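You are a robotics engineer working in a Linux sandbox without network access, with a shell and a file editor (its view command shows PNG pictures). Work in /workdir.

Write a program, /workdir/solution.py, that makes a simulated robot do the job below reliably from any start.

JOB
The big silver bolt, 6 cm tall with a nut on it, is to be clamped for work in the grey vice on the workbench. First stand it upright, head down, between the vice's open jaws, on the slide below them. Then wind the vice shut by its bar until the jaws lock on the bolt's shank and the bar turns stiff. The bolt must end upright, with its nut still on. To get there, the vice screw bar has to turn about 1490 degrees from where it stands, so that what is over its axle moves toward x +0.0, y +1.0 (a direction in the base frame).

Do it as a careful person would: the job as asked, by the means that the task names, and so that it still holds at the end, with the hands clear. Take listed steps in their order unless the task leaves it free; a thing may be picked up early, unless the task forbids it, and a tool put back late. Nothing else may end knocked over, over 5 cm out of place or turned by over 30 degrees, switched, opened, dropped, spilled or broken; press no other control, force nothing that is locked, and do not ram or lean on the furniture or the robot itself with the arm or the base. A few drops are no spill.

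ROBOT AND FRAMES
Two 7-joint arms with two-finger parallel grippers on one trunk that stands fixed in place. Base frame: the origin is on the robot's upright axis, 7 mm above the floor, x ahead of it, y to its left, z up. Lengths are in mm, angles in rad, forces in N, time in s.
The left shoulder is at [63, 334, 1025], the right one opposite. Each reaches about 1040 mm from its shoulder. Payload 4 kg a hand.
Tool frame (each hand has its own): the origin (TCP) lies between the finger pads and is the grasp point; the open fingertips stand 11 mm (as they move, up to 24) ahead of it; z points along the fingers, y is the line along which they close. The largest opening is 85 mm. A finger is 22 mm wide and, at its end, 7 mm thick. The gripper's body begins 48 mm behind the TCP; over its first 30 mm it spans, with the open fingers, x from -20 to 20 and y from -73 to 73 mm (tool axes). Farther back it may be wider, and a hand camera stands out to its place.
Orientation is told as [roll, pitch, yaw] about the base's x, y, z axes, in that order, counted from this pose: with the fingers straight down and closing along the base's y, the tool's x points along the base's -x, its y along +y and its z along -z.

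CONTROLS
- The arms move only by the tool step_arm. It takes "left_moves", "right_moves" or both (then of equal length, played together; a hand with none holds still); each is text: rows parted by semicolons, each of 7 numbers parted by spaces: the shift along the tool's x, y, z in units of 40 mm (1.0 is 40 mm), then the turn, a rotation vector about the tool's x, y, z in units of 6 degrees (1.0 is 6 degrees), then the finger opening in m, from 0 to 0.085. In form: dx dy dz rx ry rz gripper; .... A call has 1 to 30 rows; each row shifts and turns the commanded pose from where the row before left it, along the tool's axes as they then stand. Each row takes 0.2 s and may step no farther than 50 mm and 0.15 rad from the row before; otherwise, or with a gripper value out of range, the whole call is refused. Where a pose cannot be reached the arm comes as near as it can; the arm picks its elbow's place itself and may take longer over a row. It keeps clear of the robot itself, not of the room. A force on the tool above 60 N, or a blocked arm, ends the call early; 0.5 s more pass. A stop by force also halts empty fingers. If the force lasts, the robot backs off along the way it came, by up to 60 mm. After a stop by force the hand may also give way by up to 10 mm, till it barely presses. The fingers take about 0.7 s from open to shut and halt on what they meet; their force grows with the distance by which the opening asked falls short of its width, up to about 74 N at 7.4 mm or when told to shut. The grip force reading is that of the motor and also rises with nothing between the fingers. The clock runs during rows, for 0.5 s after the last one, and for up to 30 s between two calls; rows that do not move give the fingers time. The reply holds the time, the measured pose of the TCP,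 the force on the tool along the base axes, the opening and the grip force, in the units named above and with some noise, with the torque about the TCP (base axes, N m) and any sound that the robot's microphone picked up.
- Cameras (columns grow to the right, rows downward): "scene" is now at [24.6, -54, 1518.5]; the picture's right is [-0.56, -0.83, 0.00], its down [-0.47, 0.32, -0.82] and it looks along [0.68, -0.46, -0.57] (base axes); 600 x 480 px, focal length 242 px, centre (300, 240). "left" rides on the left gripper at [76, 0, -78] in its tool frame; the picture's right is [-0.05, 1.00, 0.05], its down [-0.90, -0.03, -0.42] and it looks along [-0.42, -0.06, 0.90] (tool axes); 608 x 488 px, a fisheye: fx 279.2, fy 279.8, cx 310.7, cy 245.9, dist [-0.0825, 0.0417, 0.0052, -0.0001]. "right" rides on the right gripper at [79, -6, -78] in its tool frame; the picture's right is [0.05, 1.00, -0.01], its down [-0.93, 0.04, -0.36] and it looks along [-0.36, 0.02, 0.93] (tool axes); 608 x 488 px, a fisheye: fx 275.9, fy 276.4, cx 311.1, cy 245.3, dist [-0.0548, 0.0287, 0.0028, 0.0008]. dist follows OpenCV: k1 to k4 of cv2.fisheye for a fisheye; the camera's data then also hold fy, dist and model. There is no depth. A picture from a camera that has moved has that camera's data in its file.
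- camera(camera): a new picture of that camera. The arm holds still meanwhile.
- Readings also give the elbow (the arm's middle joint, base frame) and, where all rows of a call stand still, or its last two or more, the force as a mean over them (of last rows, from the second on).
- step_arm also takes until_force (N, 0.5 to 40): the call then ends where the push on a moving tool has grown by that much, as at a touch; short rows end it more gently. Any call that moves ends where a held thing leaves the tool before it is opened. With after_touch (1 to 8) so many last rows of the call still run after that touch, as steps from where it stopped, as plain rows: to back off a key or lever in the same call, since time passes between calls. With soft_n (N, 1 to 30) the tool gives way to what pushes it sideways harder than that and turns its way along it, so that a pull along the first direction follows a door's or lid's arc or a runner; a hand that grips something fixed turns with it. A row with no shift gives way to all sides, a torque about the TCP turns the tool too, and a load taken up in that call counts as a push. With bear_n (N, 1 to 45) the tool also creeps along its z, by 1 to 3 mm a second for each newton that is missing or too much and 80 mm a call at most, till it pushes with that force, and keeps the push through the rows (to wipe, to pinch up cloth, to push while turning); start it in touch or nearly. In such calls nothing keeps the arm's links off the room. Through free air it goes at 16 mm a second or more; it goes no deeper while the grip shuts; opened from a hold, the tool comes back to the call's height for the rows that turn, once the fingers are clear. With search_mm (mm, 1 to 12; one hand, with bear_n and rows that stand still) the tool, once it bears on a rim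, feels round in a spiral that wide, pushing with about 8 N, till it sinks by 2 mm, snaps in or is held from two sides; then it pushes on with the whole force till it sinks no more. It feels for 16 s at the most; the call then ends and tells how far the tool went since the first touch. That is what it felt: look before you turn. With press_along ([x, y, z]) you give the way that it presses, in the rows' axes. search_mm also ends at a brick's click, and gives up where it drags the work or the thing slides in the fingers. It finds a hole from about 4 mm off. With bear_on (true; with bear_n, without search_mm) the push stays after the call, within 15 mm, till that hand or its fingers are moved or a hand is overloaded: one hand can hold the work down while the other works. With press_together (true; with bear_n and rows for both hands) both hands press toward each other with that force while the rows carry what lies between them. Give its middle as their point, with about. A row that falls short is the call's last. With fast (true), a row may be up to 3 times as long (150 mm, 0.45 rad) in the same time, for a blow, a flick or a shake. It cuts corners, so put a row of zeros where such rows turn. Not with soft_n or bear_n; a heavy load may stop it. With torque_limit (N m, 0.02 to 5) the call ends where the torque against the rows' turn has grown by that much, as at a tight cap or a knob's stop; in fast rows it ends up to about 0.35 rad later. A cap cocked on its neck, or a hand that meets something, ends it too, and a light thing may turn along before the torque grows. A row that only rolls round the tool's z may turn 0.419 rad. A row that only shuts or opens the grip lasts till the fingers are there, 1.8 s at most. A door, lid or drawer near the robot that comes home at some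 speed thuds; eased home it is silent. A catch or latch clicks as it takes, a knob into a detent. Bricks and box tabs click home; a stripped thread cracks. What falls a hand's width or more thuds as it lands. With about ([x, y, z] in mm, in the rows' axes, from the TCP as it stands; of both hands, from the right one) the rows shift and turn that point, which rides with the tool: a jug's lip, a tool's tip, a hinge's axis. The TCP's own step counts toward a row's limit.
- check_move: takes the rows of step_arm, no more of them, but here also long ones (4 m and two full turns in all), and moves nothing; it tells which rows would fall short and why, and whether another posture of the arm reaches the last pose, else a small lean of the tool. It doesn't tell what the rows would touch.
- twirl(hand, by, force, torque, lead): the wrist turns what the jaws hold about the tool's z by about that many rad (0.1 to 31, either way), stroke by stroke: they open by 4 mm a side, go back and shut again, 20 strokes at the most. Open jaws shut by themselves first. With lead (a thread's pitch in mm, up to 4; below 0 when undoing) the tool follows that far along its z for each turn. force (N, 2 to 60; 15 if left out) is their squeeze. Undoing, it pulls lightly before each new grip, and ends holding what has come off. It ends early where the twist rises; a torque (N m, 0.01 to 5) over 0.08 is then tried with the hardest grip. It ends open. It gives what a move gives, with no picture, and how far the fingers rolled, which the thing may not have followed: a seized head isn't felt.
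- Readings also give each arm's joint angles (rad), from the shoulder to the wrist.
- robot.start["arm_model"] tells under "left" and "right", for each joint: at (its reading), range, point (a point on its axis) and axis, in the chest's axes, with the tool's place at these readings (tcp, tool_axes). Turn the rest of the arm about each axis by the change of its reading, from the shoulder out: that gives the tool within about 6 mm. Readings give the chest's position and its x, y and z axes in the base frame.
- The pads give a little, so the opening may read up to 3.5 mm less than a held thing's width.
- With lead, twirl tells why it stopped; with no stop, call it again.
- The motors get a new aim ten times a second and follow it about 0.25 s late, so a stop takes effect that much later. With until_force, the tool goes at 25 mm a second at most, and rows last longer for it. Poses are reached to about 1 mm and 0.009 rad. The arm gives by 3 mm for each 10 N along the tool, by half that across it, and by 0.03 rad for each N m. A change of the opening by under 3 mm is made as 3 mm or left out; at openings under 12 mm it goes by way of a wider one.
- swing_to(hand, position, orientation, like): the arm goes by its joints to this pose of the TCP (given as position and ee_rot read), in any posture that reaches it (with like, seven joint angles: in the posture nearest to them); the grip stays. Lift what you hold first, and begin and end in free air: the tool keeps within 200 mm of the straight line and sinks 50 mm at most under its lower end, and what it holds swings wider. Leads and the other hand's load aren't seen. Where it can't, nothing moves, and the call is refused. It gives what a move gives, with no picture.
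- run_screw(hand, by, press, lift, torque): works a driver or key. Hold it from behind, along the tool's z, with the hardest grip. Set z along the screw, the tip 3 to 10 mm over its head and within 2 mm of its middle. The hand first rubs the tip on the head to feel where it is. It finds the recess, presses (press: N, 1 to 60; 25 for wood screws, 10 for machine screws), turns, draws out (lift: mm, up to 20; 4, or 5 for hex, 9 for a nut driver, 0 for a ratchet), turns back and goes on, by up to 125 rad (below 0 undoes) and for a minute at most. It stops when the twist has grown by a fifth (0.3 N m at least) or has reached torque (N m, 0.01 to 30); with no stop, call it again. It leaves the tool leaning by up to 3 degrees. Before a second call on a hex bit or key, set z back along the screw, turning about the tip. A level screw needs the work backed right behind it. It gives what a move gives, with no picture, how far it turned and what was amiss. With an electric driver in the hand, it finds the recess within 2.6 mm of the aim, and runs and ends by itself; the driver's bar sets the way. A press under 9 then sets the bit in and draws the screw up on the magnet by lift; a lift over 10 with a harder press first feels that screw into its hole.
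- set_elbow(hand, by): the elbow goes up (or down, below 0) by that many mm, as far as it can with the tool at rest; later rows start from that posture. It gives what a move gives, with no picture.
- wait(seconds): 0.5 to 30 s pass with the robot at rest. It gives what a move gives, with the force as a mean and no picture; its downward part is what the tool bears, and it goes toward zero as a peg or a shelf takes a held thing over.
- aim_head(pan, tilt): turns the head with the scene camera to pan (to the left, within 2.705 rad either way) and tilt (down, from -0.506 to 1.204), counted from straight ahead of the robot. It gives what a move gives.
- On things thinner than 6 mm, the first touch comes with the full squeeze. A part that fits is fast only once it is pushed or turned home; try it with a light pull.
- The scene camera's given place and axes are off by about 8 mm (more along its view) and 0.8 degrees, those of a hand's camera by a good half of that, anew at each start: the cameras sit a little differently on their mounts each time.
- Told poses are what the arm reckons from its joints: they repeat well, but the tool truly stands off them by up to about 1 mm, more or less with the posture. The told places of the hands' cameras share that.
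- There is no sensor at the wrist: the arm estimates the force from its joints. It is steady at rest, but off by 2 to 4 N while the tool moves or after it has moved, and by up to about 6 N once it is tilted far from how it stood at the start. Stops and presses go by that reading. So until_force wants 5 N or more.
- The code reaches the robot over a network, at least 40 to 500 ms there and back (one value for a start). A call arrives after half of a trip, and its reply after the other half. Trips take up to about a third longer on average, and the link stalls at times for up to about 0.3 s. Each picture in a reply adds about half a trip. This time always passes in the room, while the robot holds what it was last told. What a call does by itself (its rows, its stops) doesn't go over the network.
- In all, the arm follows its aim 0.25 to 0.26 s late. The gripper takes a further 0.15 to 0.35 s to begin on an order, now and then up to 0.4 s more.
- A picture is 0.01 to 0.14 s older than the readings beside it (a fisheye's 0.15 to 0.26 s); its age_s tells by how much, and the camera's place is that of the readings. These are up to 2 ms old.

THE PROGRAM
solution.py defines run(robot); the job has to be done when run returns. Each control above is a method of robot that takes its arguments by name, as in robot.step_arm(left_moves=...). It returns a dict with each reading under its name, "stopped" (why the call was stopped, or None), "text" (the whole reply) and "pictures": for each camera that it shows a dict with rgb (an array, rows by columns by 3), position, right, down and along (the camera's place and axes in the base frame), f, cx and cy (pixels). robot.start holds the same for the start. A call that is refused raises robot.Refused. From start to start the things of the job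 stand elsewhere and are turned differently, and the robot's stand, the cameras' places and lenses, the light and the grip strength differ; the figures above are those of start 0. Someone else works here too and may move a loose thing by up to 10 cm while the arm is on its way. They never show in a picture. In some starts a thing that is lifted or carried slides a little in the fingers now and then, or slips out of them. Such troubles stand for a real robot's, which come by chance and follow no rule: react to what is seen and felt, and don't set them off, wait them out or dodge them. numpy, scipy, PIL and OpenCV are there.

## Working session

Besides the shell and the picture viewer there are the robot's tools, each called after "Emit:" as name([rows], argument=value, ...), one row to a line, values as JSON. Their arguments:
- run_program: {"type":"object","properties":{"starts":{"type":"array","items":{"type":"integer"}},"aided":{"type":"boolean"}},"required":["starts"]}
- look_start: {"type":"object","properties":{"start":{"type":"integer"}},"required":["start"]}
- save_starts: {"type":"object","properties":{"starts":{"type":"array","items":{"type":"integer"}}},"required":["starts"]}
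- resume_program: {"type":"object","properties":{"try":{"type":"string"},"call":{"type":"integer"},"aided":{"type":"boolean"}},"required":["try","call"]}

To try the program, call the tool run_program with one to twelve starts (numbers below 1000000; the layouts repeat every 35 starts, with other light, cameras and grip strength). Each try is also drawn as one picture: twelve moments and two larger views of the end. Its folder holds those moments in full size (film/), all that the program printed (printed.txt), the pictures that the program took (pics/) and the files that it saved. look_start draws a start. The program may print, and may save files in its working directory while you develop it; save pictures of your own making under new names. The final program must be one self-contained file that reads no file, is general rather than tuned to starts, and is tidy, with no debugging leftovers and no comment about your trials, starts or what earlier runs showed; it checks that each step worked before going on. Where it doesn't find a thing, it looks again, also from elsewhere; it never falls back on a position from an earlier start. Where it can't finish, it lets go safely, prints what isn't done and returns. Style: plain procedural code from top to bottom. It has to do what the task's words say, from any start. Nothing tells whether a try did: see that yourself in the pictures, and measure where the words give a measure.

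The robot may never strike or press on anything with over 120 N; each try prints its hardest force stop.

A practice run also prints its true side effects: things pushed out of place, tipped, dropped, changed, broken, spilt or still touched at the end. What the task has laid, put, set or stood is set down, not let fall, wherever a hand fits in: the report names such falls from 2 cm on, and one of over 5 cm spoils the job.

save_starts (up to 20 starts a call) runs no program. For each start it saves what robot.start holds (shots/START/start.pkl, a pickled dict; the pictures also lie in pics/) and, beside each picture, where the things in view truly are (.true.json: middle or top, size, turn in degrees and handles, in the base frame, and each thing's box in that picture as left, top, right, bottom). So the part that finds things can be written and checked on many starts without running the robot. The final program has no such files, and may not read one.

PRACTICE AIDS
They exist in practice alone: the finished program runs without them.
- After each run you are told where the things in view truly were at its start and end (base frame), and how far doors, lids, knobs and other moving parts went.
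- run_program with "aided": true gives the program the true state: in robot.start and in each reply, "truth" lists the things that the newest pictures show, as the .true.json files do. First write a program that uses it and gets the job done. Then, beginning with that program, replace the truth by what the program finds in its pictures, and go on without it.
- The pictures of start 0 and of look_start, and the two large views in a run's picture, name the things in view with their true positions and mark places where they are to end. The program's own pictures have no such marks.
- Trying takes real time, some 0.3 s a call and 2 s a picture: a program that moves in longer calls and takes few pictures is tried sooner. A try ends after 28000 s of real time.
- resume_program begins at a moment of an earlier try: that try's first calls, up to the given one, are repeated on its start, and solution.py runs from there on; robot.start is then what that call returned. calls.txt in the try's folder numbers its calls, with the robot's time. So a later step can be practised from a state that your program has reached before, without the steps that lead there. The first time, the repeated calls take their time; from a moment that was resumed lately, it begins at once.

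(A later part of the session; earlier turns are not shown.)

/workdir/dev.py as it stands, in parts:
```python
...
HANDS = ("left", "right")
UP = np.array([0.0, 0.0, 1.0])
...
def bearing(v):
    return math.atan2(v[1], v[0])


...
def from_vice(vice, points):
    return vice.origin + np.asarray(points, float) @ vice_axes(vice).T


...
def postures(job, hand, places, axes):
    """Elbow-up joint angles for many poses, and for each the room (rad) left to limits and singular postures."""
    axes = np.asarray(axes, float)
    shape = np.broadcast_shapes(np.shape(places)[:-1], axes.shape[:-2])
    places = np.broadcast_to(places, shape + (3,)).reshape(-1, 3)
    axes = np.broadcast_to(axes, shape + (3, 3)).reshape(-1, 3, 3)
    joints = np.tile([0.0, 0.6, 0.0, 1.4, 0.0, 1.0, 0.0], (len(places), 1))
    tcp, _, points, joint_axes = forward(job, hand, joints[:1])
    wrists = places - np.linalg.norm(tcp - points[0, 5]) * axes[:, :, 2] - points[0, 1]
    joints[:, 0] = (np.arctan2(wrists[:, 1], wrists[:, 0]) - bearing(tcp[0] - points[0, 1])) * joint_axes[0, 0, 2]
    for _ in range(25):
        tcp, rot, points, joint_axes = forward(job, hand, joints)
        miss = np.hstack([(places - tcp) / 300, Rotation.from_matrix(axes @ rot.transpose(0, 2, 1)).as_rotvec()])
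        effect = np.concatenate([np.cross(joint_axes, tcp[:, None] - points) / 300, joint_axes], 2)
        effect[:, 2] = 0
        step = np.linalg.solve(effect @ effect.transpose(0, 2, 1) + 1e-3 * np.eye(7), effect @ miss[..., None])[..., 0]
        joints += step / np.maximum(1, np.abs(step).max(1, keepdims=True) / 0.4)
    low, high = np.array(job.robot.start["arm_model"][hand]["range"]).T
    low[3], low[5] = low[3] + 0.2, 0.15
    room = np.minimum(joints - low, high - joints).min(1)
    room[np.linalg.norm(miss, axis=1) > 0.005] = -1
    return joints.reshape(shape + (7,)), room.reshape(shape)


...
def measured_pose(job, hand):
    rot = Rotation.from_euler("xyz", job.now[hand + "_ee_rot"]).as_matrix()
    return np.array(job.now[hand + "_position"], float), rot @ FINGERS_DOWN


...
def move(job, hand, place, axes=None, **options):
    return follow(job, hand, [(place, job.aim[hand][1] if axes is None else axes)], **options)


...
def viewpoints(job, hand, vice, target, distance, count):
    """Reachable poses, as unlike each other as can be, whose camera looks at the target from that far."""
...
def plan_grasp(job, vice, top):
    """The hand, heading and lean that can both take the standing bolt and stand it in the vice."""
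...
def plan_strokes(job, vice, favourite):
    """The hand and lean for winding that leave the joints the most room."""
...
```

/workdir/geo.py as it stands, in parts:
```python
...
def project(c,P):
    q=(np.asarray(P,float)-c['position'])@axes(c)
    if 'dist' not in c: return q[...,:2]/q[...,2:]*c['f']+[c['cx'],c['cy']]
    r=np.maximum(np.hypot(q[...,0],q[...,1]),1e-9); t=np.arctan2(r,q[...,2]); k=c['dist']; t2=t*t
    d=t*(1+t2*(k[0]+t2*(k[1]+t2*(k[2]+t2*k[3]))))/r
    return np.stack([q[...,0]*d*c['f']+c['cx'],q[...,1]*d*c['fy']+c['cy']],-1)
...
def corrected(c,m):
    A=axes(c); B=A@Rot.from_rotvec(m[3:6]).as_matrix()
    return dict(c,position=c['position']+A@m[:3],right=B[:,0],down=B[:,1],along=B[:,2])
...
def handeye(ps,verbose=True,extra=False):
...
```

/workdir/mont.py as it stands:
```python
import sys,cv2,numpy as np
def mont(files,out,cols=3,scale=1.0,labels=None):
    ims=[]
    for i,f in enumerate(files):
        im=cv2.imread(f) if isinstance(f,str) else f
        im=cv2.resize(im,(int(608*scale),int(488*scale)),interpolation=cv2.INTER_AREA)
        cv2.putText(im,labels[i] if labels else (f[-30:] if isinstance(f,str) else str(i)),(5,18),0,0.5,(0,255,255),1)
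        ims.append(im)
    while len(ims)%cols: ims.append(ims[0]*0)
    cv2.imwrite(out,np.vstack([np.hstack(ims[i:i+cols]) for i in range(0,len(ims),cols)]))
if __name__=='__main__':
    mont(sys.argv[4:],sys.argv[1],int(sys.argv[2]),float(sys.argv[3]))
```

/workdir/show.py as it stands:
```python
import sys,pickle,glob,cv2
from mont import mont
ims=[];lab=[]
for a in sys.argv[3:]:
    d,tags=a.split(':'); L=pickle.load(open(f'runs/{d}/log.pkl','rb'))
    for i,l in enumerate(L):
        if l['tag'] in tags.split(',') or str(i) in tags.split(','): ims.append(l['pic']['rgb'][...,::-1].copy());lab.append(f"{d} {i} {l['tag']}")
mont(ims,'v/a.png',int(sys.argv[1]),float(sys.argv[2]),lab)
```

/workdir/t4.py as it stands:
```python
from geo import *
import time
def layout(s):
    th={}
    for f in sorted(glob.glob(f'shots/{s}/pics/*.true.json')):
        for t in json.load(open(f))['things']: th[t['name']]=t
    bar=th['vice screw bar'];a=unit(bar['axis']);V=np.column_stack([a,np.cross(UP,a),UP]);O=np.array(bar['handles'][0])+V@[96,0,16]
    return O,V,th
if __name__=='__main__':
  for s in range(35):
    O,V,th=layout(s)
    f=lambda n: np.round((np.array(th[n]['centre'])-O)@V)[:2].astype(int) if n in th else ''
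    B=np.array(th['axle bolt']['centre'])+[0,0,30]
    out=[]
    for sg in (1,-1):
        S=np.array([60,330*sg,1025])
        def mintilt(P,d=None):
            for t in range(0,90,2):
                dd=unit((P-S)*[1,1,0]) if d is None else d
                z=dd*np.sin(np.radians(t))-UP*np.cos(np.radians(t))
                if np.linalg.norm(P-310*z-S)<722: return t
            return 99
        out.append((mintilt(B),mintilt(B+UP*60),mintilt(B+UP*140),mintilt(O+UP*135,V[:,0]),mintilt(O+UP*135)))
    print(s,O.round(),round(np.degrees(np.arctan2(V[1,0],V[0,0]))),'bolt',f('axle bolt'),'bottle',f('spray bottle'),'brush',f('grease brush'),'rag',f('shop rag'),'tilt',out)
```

```bash
cd /workdir && cat src/1*.py src/2*.py src/5*.py > dev.py && cat > src/x_lift.py <<'EOF'
def run(robot):
    job=SimpleNamespace(robot=robot,now=robot.wait(seconds=.5),aim={},grip={h:85. for h in HANDS},lens={})
    h=min(HANDS,key=lambda h:job.now[h+'_opening']); job.grip[h]=0
    job.aim[h]=measured_pose(job,h); p=job.aim[h][0].copy()
    ok=move(job,h,p+135*UP,step=5)
    print(ok,job.now[h+'_position']-p,job.now[h+'_opening'],job.now['stopped'])
    print([x for x in job.now['text'].split('\n') if not x.startswith(('left','right','chest','head'))])
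EOF
cat dev.py src/x_lift.py > solution.py
```

```text
(no output)
```

Emit:
resume_program(try="008_start0", call=36, aided=true)

```text
start 0: the program ran to its end; ended at 63 s after 2 calls; force stops 0; side effects: axle bolt is still touched; picture: runs/009_start0/film.png
truly, at the start (base frame, mm): axle bolt middle [705.0, -515.0, 883.0], turned 45.0 degrees; vice screw bar middle [426.0, -410.0, 899.0], turned to 2280.0 degrees (shut 0.0, open 200.0); vice jaw middle [523.0, -411.0, 915.0], slid to 38.0 (shut 0.0, open 80.0); axle nut middle [705.0, -515.0, 869.0], turned 45.0 degrees
truly, at the end (base frame, mm): axle bolt middle [701.0, -513.0, 908.0], turned 41.0 degrees; vice jaws top [520.0, -411.0, 915.0], turned -91.0 degrees; vice screw bar middle [426.0, -410.0, 899.0], turned to 2280.0 degrees (shut 0.0, open 200.0); axle nut middle [701.0, -514.0, 895.0], turned 41.0 degrees; grease brush middle [660.0, -589.0, 861.0], turned 5.0 degrees; vice jaw middle [523.0, -411.0, 915.0], slid to 38.0 (shut 0.0, open 80.0); spray bottle middle [942.0, -591.0, 988.0], turned -29.0 degrees; shop rag middle [931.0, -392.0, 854.0], its own corners [[820.0, -308.0, 854.0], [853.0, -503.0, 855.0], [1044.0, -473.0, 855.0], [1017.0, -283.0, 854.0]], 100% lying open; scouring pad middle [643.0, -773.0, 858.0]; grease tin middle [789.0, -825.0, 873.0], turned -119.0 degrees; cleaner power switch middle [968.0, -773.0, 913.0], turned to -9.0 degrees (shut -9.0, open 9.0); ultrasonic cleaner plug middle [1103.0, -571.0, 927.0], turned -91.0 degrees; cleaner start button middle [968.0, -824.0, 911.0], slid to -0.0 (shut 0.0, open 2.0)
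truly, parts that move: vice screw bar turns from 0 (shut) to 200 (open) degrees: 2280 at the start, 2280 to 2280 on the way, 2280 at the end; vice jaw slides from 0 (shut) to 80 (open) mm: 38 at the start, 38 to 38 on the way, 38 at the end; cleaner power switch turns from -9 (shut) to 9 (open) degrees: -9 at the start, -9 to -9 on the way, -9 at the end; cleaner start button slides from 0 (shut) to 2 (open) mm: -0 at the start, -0 to -0 on the way, -0 at the end
False [ 0.8  0.5 38.9] 14.4 None
['clock: 62.9']
```

Emit:
resume_program(try="008_start3", call=36, aided=true)

```text
start 3: the program ran to its end; ended at 67 s after 2 calls; force stops 0; side effects: the hand isn't clear of axle bolt; picture: runs/010_start3/film.png
truly, at the start (base frame, mm): axle bolt middle [629.0, 93.0, 888.0], turned -17.0 degrees; vice screw bar middle [266.0, -87.0, 904.0], turned to 2280.0 degrees (shut 0.0, open 200.0); ink pad middle [499.0, 596.0, 964.0], turned -22.0 degrees; rubber stamp middle [576.0, 741.0, 997.0], turned -36.0 degrees; pivot plate card middle [390.0, 764.0, 958.0], turned -34.0 degrees; link rod card middle [284.0, 834.0, 958.0], turned -51.0 degrees; scouring pad middle [676.0, -191.0, 863.0]; top tool cabinet drawer middle [347.0, 797.0, 870.0], slid to 0.0 (shut 0.0, open 375.0); vice jaw middle [336.0, -19.0, 920.0], slid to 38.0 (shut 0.0, open 80.0); grease brush middle [610.0, -11.0, 866.0], turned 22.0 degrees; second tool cabinet drawer middle [347.0, 797.0, 777.0], slid to 0.0 (shut 0.0, open 375.0)
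truly, at the end (base frame, mm): axle bolt middle [629.0, 93.0, 888.0], turned -33.0 degrees; vice screw bar middle [266.0, -87.0, 904.0], turned to 2280.0 degrees (shut 0.0, open 200.0); axle nut middle [629.0, 93.0, 874.0], turned -33.0 degrees; grease brush middle [610.0, -11.0, 866.0], turned 22.0 degrees; spray bottle middle [813.0, 121.0, 993.0], turned -61.0 degrees; shop rag middle [611.0, 283.0, 859.0], its own corners [[472.0, 264.0, 859.0], [634.0, 149.0, 860.0], [748.0, 305.0, 860.0], [594.0, 421.0, 859.0]], 100% lying open; spray bottle trigger middle [795.0, 153.0, 1083.0], turned to -0.0 degrees (shut 0.0, open 20.0); grease tin middle [843.0, -63.0, 878.0], turned -76.0 degrees; cleaner power switch middle [906.0, 39.0, 918.0], turned to -9.0 degrees (shut -9.0, open 9.0); ultrasonic cleaner plug middle [859.0, 278.0, 932.0], turned -46.0 degrees; scouring pad middle [676.0, -191.0, 863.0]; ultrasonic cleaner cord middle [901.0, 216.0, 868.0]; vice jaw middle [336.0, -19.0, 920.0], slid to 38.0 (shut 0.0, open 80.0); cleaner start button middle [942.0, 3.0, 916.0], slid to -0.0 (shut 0.0, open 2.0); cleaner timer dial middle [979.0, -51.0, 921.0], turned to 0.0 degrees (shut 0.0, open 180.0); measuring jug middle [806.0, 425.0, 930.0], turned -177.0 degrees
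truly, parts that move: vice screw bar turns from 0 (shut) to 200 (open) degrees: 2280 at the start, 2280 to 2280 on the way, 2280 at the end; top tool cabinet drawer slides from 0 (shut) to 375 (open) mm: 0 at the start, 0 to 0 on the way, 0 at the end; vice jaw slides from 0 (shut) to 80 (open) mm: 38 at the start, 38 to 38 on the way, 38 at the end; second tool cabinet drawer slides from 0 (shut) to 375 (open) mm: 0 at the start, 0 to 0 on the way, 0 at the end; spray bottle trigger turns from 0 (shut) to 20 (open) degrees: -0 at the start, -0 to -0 on the way, -0 at the end; cleaner power switch turns from -9 (shut) to 9 (open) degrees: -9 at the start, -9 to -9 on the way, -9 at the end; cleaner lid turns from 0 (shut) to 105 (open) degrees: -0 at the start, -0 to -0 on the way, -0 at the end; cleaner timer dial turns from 0 (shut) to 180 (open) degrees: 0 at the start, 0 to 0 on the way, 0 at the end
False [ 0.1 -0.3 41.7] 0.0 stopped in row 9 (left hand): the held thing left the tool; the commanded pose is now the measured one
['clock: 67.4', 'stopped in row 9 (left hand): the held thing left the tool; the commanded pose is now the measured one']
```

```bash
cd /workdir && python show.py 3 0.9 008_start1:over 008_start7:over 008_start23:over
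```

```text
(no output)
```

View /workdir/v/a.png

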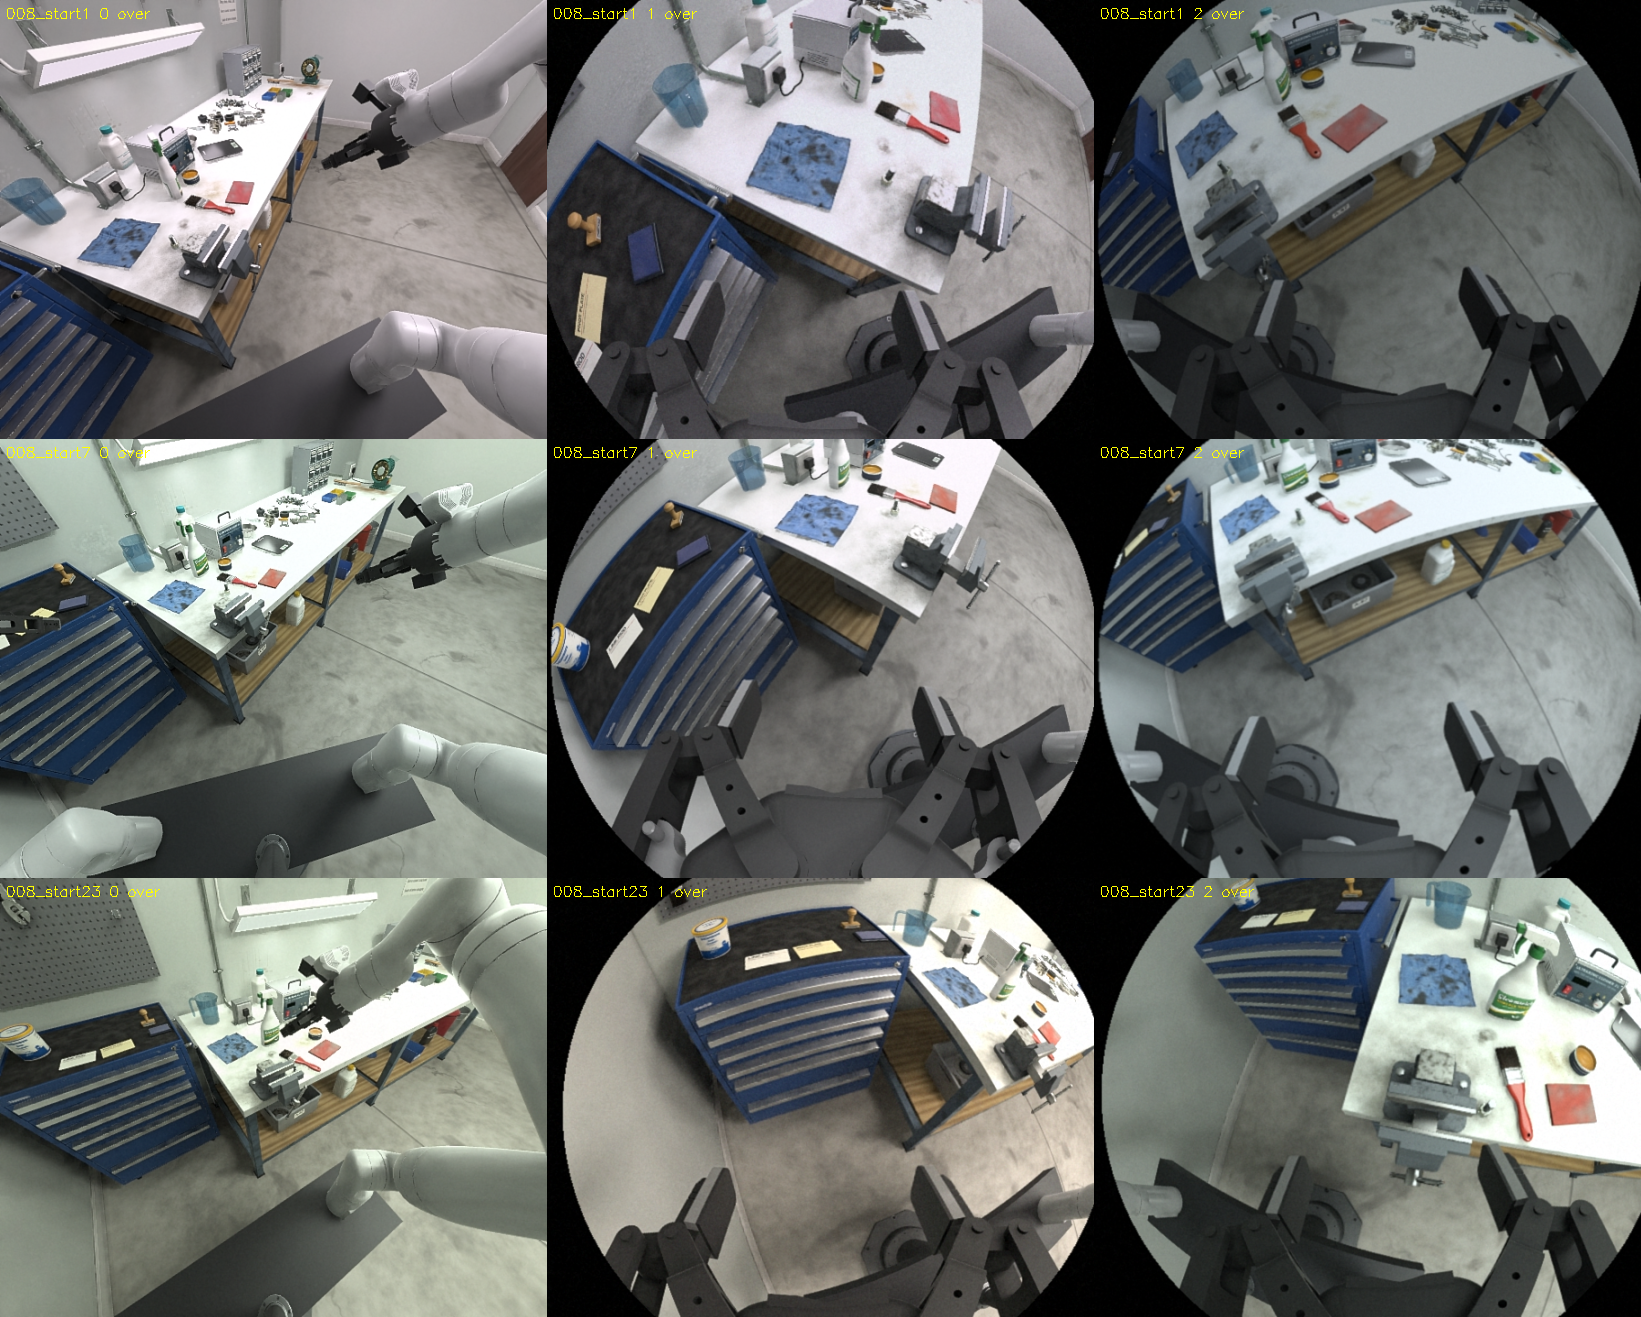

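```bash
cd /workdir && python show.py 3 1.0 008_start7:survey,high 
```

```text
(no output)
```

View /workdir/v/a.png

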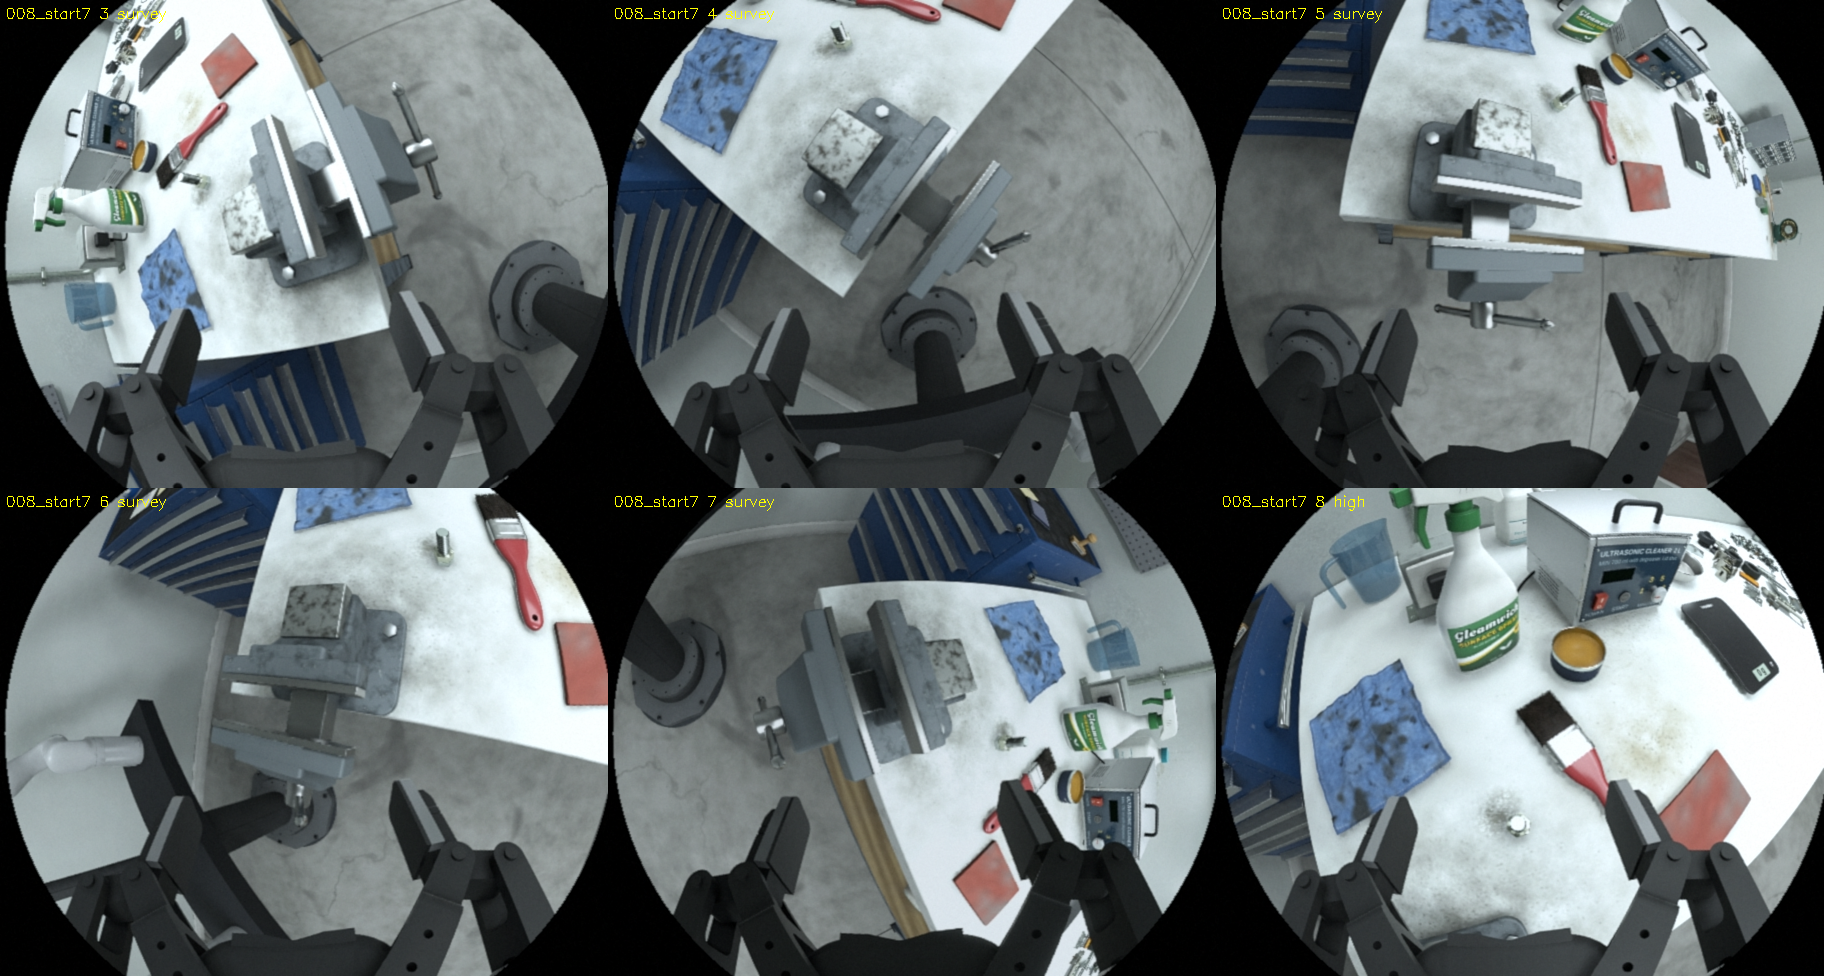

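```bash
cd /workdir && cat > crops.py <<'EOF'
import sys,pickle,cv2,numpy as np
from geo import project
# crops.py cols halfmm size RUN:tags...
cols=int(sys.argv[1]);half=float(sys.argv[2]);S=int(sys.argv[3]);ims=[]
for a in sys.argv[4:]:
    d,tags=a.split(':'); L=pickle.load(open(f'runs/{d}/log.pkl','rb'));b=None
    for i,l in enumerate(L):
        for t in l['truth']:
            if t['name']=='axle bolt': b=np.array(t['centre'])
        if (l['tag'] in tags.split(',') or str(i) in tags.split(',')) and b is not None:
            p=l['pic'];u=project(p,b);r=half*p['f']/np.linalg.norm(b-p['position']);k=S/2/r
            im=cv2.warpAffine(p['rgb'][...,::-1].copy(),np.array([[k,0,S/2-k*u[0]],[0,k,S/2-k*u[1]]]),(S,S),flags=cv2.INTER_CUBIC)
            cv2.putText(im,f"{d[9:]} {i} {l['tag']}",(3,12),0,.4,(0,0,255),1);ims.append(im)
while len(ims)%cols: ims.append(ims[0]*0)
cv2.imwrite('v/a.png',np.vstack([np.hstack(ims[i:i+cols]) for i in range(0,len(ims),cols)]))
EOF
python crops.py 8 55 220 008_start7:4,6,high,short,around,held,above,released 008_start20:4,6,high,short,around,held,above,released 008_start3:lost,short 008_start14:lost,short 008_start15:lost,short 008_start17:lost,short 007_start9:released,final,15,17,19,21,23
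```

```text
(no output)
```

View /workdir/v/a.png

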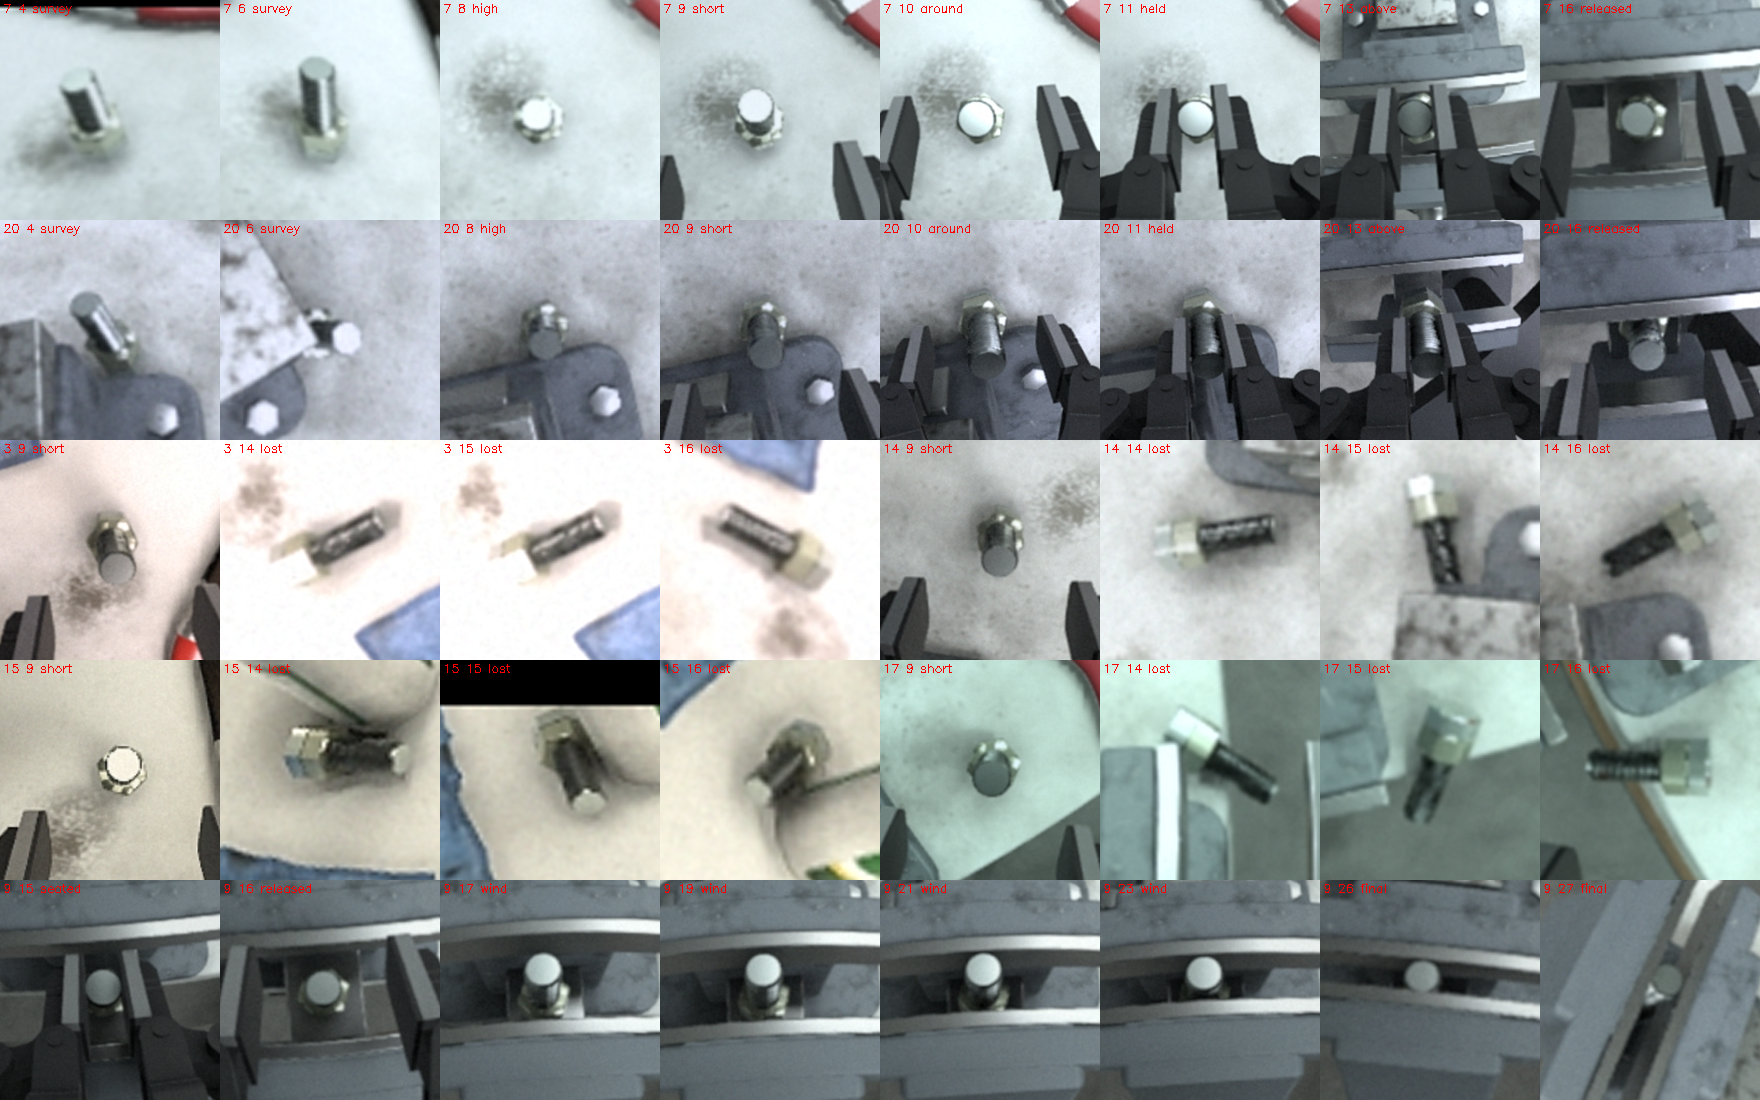

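```bash
cd /workdir && cat t5.py; python - <<'EOF'
import pickle,numpy as np
st=pickle.load(open('shots/0/start.pkl','rb'))
for h in ('left','right'):
    for k,v in st['arm_model'][h].items(): print(h,k,np.round(v,2).tolist())
for s in range(35):
    st=pickle.load(open(f'shots/{s}/start.pkl','rb'))
    print(s,np.round(st['left_position']),np.round(st['right_position']),st['head pan, tilt'],np.round(st['left_joint angles'],1)[:4],np.round(st['right_joint angles'],1)[:4])
EOF
grep -E "^(rest|survey|high)" runs/008_start0/out.txt | cut -c1-120;grep -E "^(rest|survey|high)" runs/008_start14/out.txt | cut -c1-120
```

```text
from dev import *
import time,pickle
from t4 import layout
for s in range(35):
    d=pickle.load(open(f'shots/{s}/start.pkl','rb'))
    job=SimpleNamespace(robot=SimpleNamespace(start=d),now=d,lens={h:np.array([77,0,-78.]) for h in HANDS})
    O,V,th=layout(s); vice=SimpleNamespace(origin=O+20*V[:,0],yaw=bearing(V[:,0]),gap=40.)
    t=time.time()
    g=plan_grasp(job,vice,np.array(th['axle bolt']['centre'])+30*UP)
    c=plan_strokes(job,vice,g[1])
    v=viewpoints(job,g[1],vice,from_vice(vice,[10,0,40]),260,5) if g else []
    print(s,g[1],c[1],np.round([np.degrees(c[2]),*c[3:]],2),len(v),round(time.time()-t,1))
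left at [0.67, 0.58, -0.12, 0.7, 0.07, 1.86, 2.39]
left range [[-3.05, 3.05], [-2.2, 2.2], [-3.05, 3.05], [0.03, 2.53], [-3.05, 3.05], [-2.04, 2.04], [-3.05, 3.05]]
left point [[60.0, 330.0, -128.4], [63.4, 334.2, 0.0], [157.9, 266.9, 175.6], [244.0, 190.1, 351.6], [385.6, 48.9, 410.8], [459.7, -20.6, 440.7], [459.4, -20.8, 273.2]]
left axis [[0.0, 0.0, -1.0], [0.62, 0.78, 0.0], [0.43, -0.34, 0.83], [0.7, 0.72, -0.06], [0.7, -0.66, 0.28], [0.68, 0.73, -0.0], [-0.0, -0.0, -1.0]]
rest right True 13.1 [-161.6   73.8  325.1] [-0.59, -0.445, 0.0, 1.852, -0.63, 1.232, 0.946] [-1.0, -1.5, 0.0] 85.2 bolt
rest left True 18.0 [-175.5  744.5  324.9] [-0.585, -0.449, 0.005, 1.857, -0.632, 1.229, 0.953] [1.6, 2.1, 2.4] 85.2 bol
survey right True 29.9 [-15.1 119.6 164.2] [-1.981, -0.97, -1.45, 1.382, -0.396, 1.403, -1.822] [-0.6, -0.4, 1.7] 85.2 b
survey right True 33.2 [ -9.7  23.3 211.9] [-2.611, -0.548, -1.876, 1.176, -0.515, 1.662, -0.974] [-0.3, 0.4, 0.1] 85.2 
survey right True 37.2 [-53.1   2.5 202.3] [-2.466, -0.166, -2.046, 1.574, -0.232, 1.208, 0.288] [1.1, -1.1, 0.1] 85.2 b
survey right True 41.4 [ -3.3 -21.  212.8] [-2.929, -0.473, -2.213, 1.134, -0.464, 1.649, 1.838] [-0.5, 1.1, -0.5] 85.2 
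survey right False 44.6 [-22.6 -73.3 185.7] [-3.06, -0.782, -1.518, 1.344, -1.21, 2.047, 2.833] [-0.1, -0.8, 0.1] 85.2 b
high right True 50.2 [165.1 -98.2 132.3] [-3.054, -1.009, -1.581, 0.878, -1.34, 1.709, 0.792] [-0.5, 0.4, 0.6] 85.2 bolt
rest left True 14.2 [-99.2  33.7 312.9] [-0.588, -0.447, 0.0, 1.855, -0.63, 1.227, 0.948] [-1.4, 1.8, 1.8] 85.3 bolt [21
rest right True 19.1 [-767.3  -26.8  312.7] [-0.585, -0.449, 0.002, 1.857, -0.63, 1.223, 0.944] [-1.0, -1.1, 1.7] 85.3 b
survey left True 30.0 [ 57.5  35.9 205.2] [-0.506, 0.112, 0.23, 1.51, -0.323, 1.55, 1.665] [-0.8, 0.9, 0.3] 85.3 bolt [2
survey left True 35.5 [-95.2  42.4 173.1] [-1.299, -0.574, -1.248, 1.902, 0.101, 1.131, -0.393] [-1.4, -0.3, 1.8] 85.3 b
survey left True 40.2 [ -0.5 119.3 168. ] [-0.517, -0.517, 0.332, 2.265, -0.447, 0.93, 0.255] [-1.4, -0.3, 2.1] 85.3 bol
survey left True 44.8 [-14.2   5.4 213.3] [-0.744, 0.15, -0.696, 1.436, 0.201, 1.576, -1.428] [-0.9, 0.2, 0.7] 85.3 bolt
survey left True 49.2 [-81.2  -1.8 189.2] [-0.255, 0.195, -0.738, 1.59, 0.59, 1.613, -2.805] [0.3, 1.2, 1.1] 85.3 bolt [
high left True 55.1 [213.6 -69.7 133. ] [-0.838, 0.564, -0.712, 1.222, 0.654, 1.436, -1.452] [-0.2, 0.0, -1.2] 85.3 boltTraceback (most recent call last):
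  File "<stdin>", line 4, in <module>
    return _wrapfunc(a, 'round', decimals=decimals, out=out)
    return _wrapit(obj, method, *args, **kwds)
    result = getattr(arr, method)(*args, **kwds)
numpy._core._exceptions._UFuncOutputCastingError: Cannot cast ufunc 'multiply' output from dtype('float64') to dtype('bool') with casting rule 'same_kind'
```

```bash
cd /workdir && sed -i 's/    low\[3\], low\[5\] = low\[3\] + 0.2, 0.15/    low[1], low[3], low[5] = -0.02, low[3] + 0.2, 0.15/' src/20_arm.py && cat src/1*.py src/2*.py src/5*.py > dev.py && cat > t5.py <<'EOF'
from dev import *
import time,pickle
from t4 import layout
for s in range(35):
    d=pickle.load(open(f'shots/{s}/start.pkl','rb'))
    job=SimpleNamespace(robot=SimpleNamespace(start=d),now=d,lens={h:np.array([77,0,-78.]) for h in HANDS})
    O,V,th=layout(s); vice=SimpleNamespace(origin=O+20*V[:,0],yaw=bearing(V[:,0]),gap=40.)
    t=time.time()
    g=plan_grasp(job,vice,np.array(th['axle bolt']['centre'])+30*UP)
    c=plan_strokes(job,vice,g[1] if g else None)
    v=viewpoints(job,g[1],vice,from_vice(vice,[10,0,40]),260,5) if g else []
    print(s,O.round(),round(math.degrees(vice.yaw)),g and (g[1],round(math.degrees(g[3])),round(g[4],2)),c and (c[1],np.round([np.degrees(c[2]),*c[3:]],2)),len(v),round(time.time()-t,1))
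EOF
python t5.py
```

```text
0 [ 520. -412.  915.] -1 ('right', 9, np.float64(0.29)) ('right', array([15.  ,  0.08,  5.8 ])) 5 1.0
1 [450. -52. 927.] 49 ('left', 9, np.float64(0.47)) ('right', array([15.  ,  0.09,  5.8 ])) 5 1.7
2 [524. -36. 916.] 43 ('left', 12, np.float64(0.33)) ('right', array([15.  ,  0.26,  5.8 ])) 5 1.4
3 [333. -22. 920.] 44 ('left', 9, np.float64(0.37)) ('left', array([20.  ,  0.36,  6.3 ])) 5 1.7
4 [495.  76. 914.] -2 ('left', 9, np.float64(0.39)) ('left', array([20.  ,  0.17,  6.3 ])) 5 2.5
5 [744. 102. 918.] -42 ('left', 39, np.float64(0.38)) ('left', array([20.  ,  0.49,  6.3 ])) 5 0.9
6 [679.  44. 924.] -39 ('left', 12, np.float64(0.37)) ('left', array([20.  ,  0.41,  6.3 ])) 5 1.3
7 [660. -55. 922.] 41 ('right', 42, np.float64(0.18)) ('right', array([20.  ,  0.38,  6.3 ])) 5 0.8
8 [550.  14. 918.] -1 ('right', 18, np.float64(0.33)) ('right', array([20.  ,  0.22,  6.3 ])) 5 1.6
9 [767.  37. 924.] -51 ('left', 48, np.float64(0.2)) ('left', array([20.  ,  0.59,  6.3 ])) 5 0.8
10 [ 559. -367.  915.] 3 ('right', 24, np.float64(0.17)) ('right', array([15.  ,  0.15,  5.8 ])) 5 0.7
11 [ 566. -398.  918.] 7 ('right', 12, np.float64(0.36)) ('right', array([20.  ,  0.14,  6.3 ])) 5 1.0
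12 [679.  57. 918.] -45 ('left', 15, np.float64(0.37)) ('left', array([20.  ,  0.39,  6.3 ])) 5 1.2
13 [542.  -0. 926.] -47 ('right', 9, np.float64(0.44)) ('right', array([20.  ,  0.45,  6.3 ])) 5 2.0
14 [421. 412. 927.] 85 ('left', 9, np.float64(0.15)) ('left', array([20.  ,  0.18,  6.3 ])) 5 1.7
15 [571. 140. 928.] 6 ('right', 39, np.float64(0.34)) ('right', array([20.  ,  0.43,  6.3 ])) 5 1.3
16 [524. -18. 922.] -47 ('left', 9, np.float64(0.57)) ('left', array([15.  ,  0.25,  5.8 ])) 5 2.1
17 [715. 145. 932.] -1 ('left', 21, np.float64(0.28)) ('left', array([20.  ,  0.43,  6.3 ])) 5 1.4
18 [433.  45. 922.] 51 ('left', 9, np.float64(0.41)) ('left', array([20.  ,  0.38,  6.3 ])) 5 2.0
19 [432.  41. 913.] 46 ('left', 9, np.float64(0.41)) ('left', array([20.  ,  0.46,  6.3 ])) 5 2.0
20 [410. -62. 916.] -41 ('left', 9, np.float64(0.43)) ('left', array([15. ,  0.2,  5.8])) 5 2.1
21 [ 506. -423.  915.] 4 ('right', 9, np.float64(0.27)) ('right', array([15.  ,  0.06,  5.8 ])) 5 1.1
22 [ 462. -446.  917.] -2 ('right', 9, np.float64(0.18)) None 5 0.9
23 [ 482. -362.  927.] 1 ('right', 9, np.float64(0.18)) None 5 0.9
24 [628.  50. 913.] -6 ('right', 30, np.float64(0.35)) ('right', array([20.  ,  0.42,  6.3 ])) 5 1.4
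25 [374. 536. 915.] 95 ('left', 9, np.float64(0.15)) ('left', array([20.  ,  0.14,  6.3 ])) 5 1.5
26 [522. -51. 919.] 42 ('left', 9, np.float64(0.36)) ('right', array([15.  ,  0.24,  5.8 ])) 5 1.5
27 [500. -22. 917.] 48 ('left', 9, np.float64(0.36)) ('right', array([15.  ,  0.24,  5.8 ])) 5 1.6
28 [489. -41. 913.] 42 ('right', 12, np.float64(0.32)) ('right', array([15.  ,  0.19,  5.8 ])) 5 1.5
29 [660.  40. 925.] -41 ('left', 27, np.float64(0.22)) ('left', array([20.  ,  0.37,  6.3 ])) 5 1.1
30 [492.  41. 928.] -39 ('right', 9, np.float64(0.48)) ('right', array([20.  ,  0.41,  6.3 ])) 5 2.2
31 [641. -27. 916.] -7 ('right', 27, np.float64(0.41)) ('right', array([20.  ,  0.34,  6.3 ])) 5 1.3
32 [473.  27. 926.] -41 ('right', 9, np.float64(0.53)) ('right', array([20.  ,  0.38,  6.3 ])) 5 2.0
33 [369.  37. 921.] 40 ('right', 6, np.float64(0.36)) ('left', array([20.  ,  0.36,  6.3 ])) 5 2.1
34 [457.  37. 917.] -39 ('left', 9, np.float64(0.35)) ('right', array([20.  ,  0.37,  6.3 ])) 5 2.0
```

```bash
cd /workdir && sed -i 's/    low\[1\], low\[3\], low\[5\] = -0.02, low\[3\] + 0.2, 0.15/    low[3], low[5] = low[3] + 0.2, 0.15/' src/20_arm.py && cat > data.py <<'EOF'
import pickle,glob,re,numpy as np
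from types import SimpleNamespace
def load(d):
    L=pickle.load(open(f'runs/{d}/log.pkl','rb'));T={}
    for l in L[::-1]: T.update({t['name']:t for t in l['truth'] or []})
    for l in L:
        T.update({t['name']:t for t in l['truth'] or []}); l['T']=dict(T)
    bar=L[0]['T']['vice screw bar'];a=np.array(bar['axis']);yaw=np.arctan2(a[1],a[0])
    v=SimpleNamespace(origin=np.array(bar['handles'][0])+[116*np.cos(yaw),116*np.sin(yaw),16],yaw=yaw,gap=40.)
    return L,v
OLD=['007_start22','007_start9']+[f'008_start{s}' for s in (0,1,3,5,7,10,14,15,17,20,23,25)]
EOF
cat > t7.py <<'EOF'
from data import *
import geo
M={}
for d in OLD:
    L,v=load(d); ps=[l['pic'] for l in L if l['tag'] in ('survey','high','lost')]
    print(d,[l['cam'] for l in L if l['tag']=='survey'][:1],len(ps),end=' ')
    if len(ps)>2: M[d]=geo.handeye(ps); geo.handeye(ps,extra=True)
pickle.dump(M,open('mounts.pkl','wb'))
EOF
python t7.py
```

```text
007_start22 ['right'] 9 4113 matches; mount [ 1.86  1.   -0.57] [-0.45  0.03  0.25] [] med res 1.75 0.25
4113 matches; mount [ 1.88  0.95 -0.22] [-0.38  0.02  0.26] [-0.001  -0.056  -0.3776] med res 1.75 0.25
007_start9 ['left'] 6 1416 matches; mount [ 2.58 -1.34  1.67] [-0.04  0.32  0.16] [] med res 2.46 0.27
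1416 matches; mount [ 2.75 -1.03 -1.13] [0.   0.23 0.13] [ 0.0062 -0.3435  0.0126] med res 2.46 0.27
008_start0 ['right'] 9 4209 matches; mount [ -1.69   1.44 -12.91] [-0.11 -0.37  0.14] [] med res 2.28 0.34
4209 matches; mount [ -1.78   1.48 -12.7 ] [ 0.03 -0.61  0.12] [-4.0000e-04 -1.1623e+00 -5.8710e-01] med res 2.28 0.34
008_start1 ['left'] 6 1325 matches; mount [-0.96 -2.58  3.27] [-0.39  0.26  0.35] [] med res 1.36 0.39
1325 matches; mount [-0.92 -2.43  2.31] [-0.28  0.2   0.35] [ 0.0036 -0.2357 -0.3645] med res 1.36 0.38
008_start3 ['left'] 9 2690 matches; mount [-1.07  0.06  2.88] [-0.52  0.05 -0.3 ] [] med res 2.52 0.44
2690 matches; mount [-1.07  0.13  2.7 ] [-0.41 -0.05 -0.3 ] [ 0.0005 -0.468  -0.459 ] med res 2.52 0.45
008_start5 ['left'] 9 3503 matches; mount [-7.22  1.29  5.05] [-0.27 -0.1  -0.26] [] med res 2.58 0.23
3503 matches; mount [-7.26  1.39  4.58] [-0.21 -0.02 -0.25] [ 0.0013  0.3803 -0.2251] med res 2.58 0.23
008_start7 ['right'] 6 1011 matches; mount [ 5.49 -3.82  2.34] [-0.16  0.23  0.3 ] [] med res 3.07 0.32
1011 matches; mount [ 5.53 -3.79  1.52] [-0.06  0.3   0.31] [ 0.0022  0.35   -0.393 ] med res 3.07 0.31
008_start10 ['right'] 9 4858 matches; mount [ 0.12 -1.49  4.36] [-0.36  0.22 -0.34] [] med res 1.24 0.17
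4858 matches; mount [ 0.13 -1.47  4.29] [-0.32  0.19 -0.35] [ 0.0003 -0.1645 -0.1671] med res 1.24 0.17
008_start14 ['left'] 9 3495 matches; mount [-4.89  4.24 -1.59] [-0.39  0.13  0.03] [] med res 2.9 0.36
3495 matches; mount [-4.86  4.18 -1.33] [-0.43 -0.08  0.01] [-7.000e-04 -9.894e-01  1.679e-01] med res 2.9 0.36
008_start15 ['left'] 9 2260 matches; mount [-4.52  0.59 -0.46] [-0.61 -0.16 -0.59] [] med res 3.81 0.45
2260 matches; mount [-4.53  0.43 -0.05] [-0.51 -0.32 -0.6 ] [-0.0008 -0.7254 -0.5699] med res 3.81 0.44
008_start17 ['left'] 9 3948 matches; mount [-1.45 -0.58 10.09] [-0.73 -0.02  0.17] [] med res 2.07 0.29
3948 matches; mount [-1.41 -0.58 10.36] [-0.73 -0.14  0.16] [-0.0007 -0.5421 -0.0192] med res 2.07 0.29
008_start20 ['left'] 6 1588 matches; mount [ 4.06 -0.1   0.75] [ 0.29  0.01 -0.01] [] med res 2.04 0.3
1588 matches; mount [ 4.07  0.04 -0.03] [ 0.15  0.03 -0.02] [0.0021 0.0878 0.7367] med res 2.04 0.29
008_start23 ['right'] 6 1640 matches; mount [ 1.65 -1.4   3.17] [-0.19 -0.36  0.07] [] med res 1.01 0.52
1640 matches; mount [ 1.84 -1.5   2.2 ] [ 0.   -0.29  0.06] [ 0.002   0.4033 -0.8774] med res 1.01 0.52
008_start25 ['left'] 9 4260 matches; mount [-1.56  4.06  1.73] [-0.58 -0.1   0.39] [] med res 3.39 0.41
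4260 matches; mount [-1.31  4.54  0.52] [-0.13 -0.02  0.42] [ 0.0047  0.6347 -1.5748] med res 3.39 0.4
```

```bash
cd /workdir && cat > t8.py <<'EOF'
from data import *
import geo,cv2
from dev import from_vice
M=pickle.load(open('mounts.pkl','rb'))
P=[]
for d in OLD:
    L,v=load(d)
    P+=[(geo.corrected(l['pic'],M[d]),v) for l in L if l['tag'] in ('survey',)]
xs=np.arange(-150,160,.5);ys=np.arange(100,-100,-.5)
X,Y=np.meshgrid(xs,ys);out=[]
for z in (61.5,31,0,-50):
    acc=0;g=0
    for p,v in P:
        uv=geo.project(p,from_vice(v,np.stack([X,Y,X*0+z],-1))).astype(np.float32)
        im=cv2.remap(np.log(p['rgb'].mean(2).astype(np.float32)+20),uv[...,0],uv[...,1],cv2.INTER_CUBIC,borderMode=cv2.BORDER_REPLICATE)
        acc=acc+im; m=np.hypot(*np.gradient(im)); g=g+m/(m+.02)
    n=lambda a:cv2.cvtColor(((a-a.min())/np.ptp(a)*255).astype(np.uint8),cv2.COLOR_GRAY2BGR)
    row=[n(acc),n(g)]
    for im in row:
        for x in range(-140,160,20): cv2.line(im,((x+150)*2,0),((x+150)*2,6),(0,255,255)); cv2.putText(im,str(x),((x+150)*2-12,18),0,.35,(0,255,255))
        for y in range(-80,100,20): cv2.line(im,(0,(100-y)*2),(6,(100-y)*2),(0,255,255)); cv2.putText(im,str(y),(8,(100-y)*2+4),0,.35,(0,255,255))
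    out.append(np.hstack(row))
cv2.imwrite('v/a.png',np.vstack(out))
EOF
python t8.py
```

```text
(no output)
```

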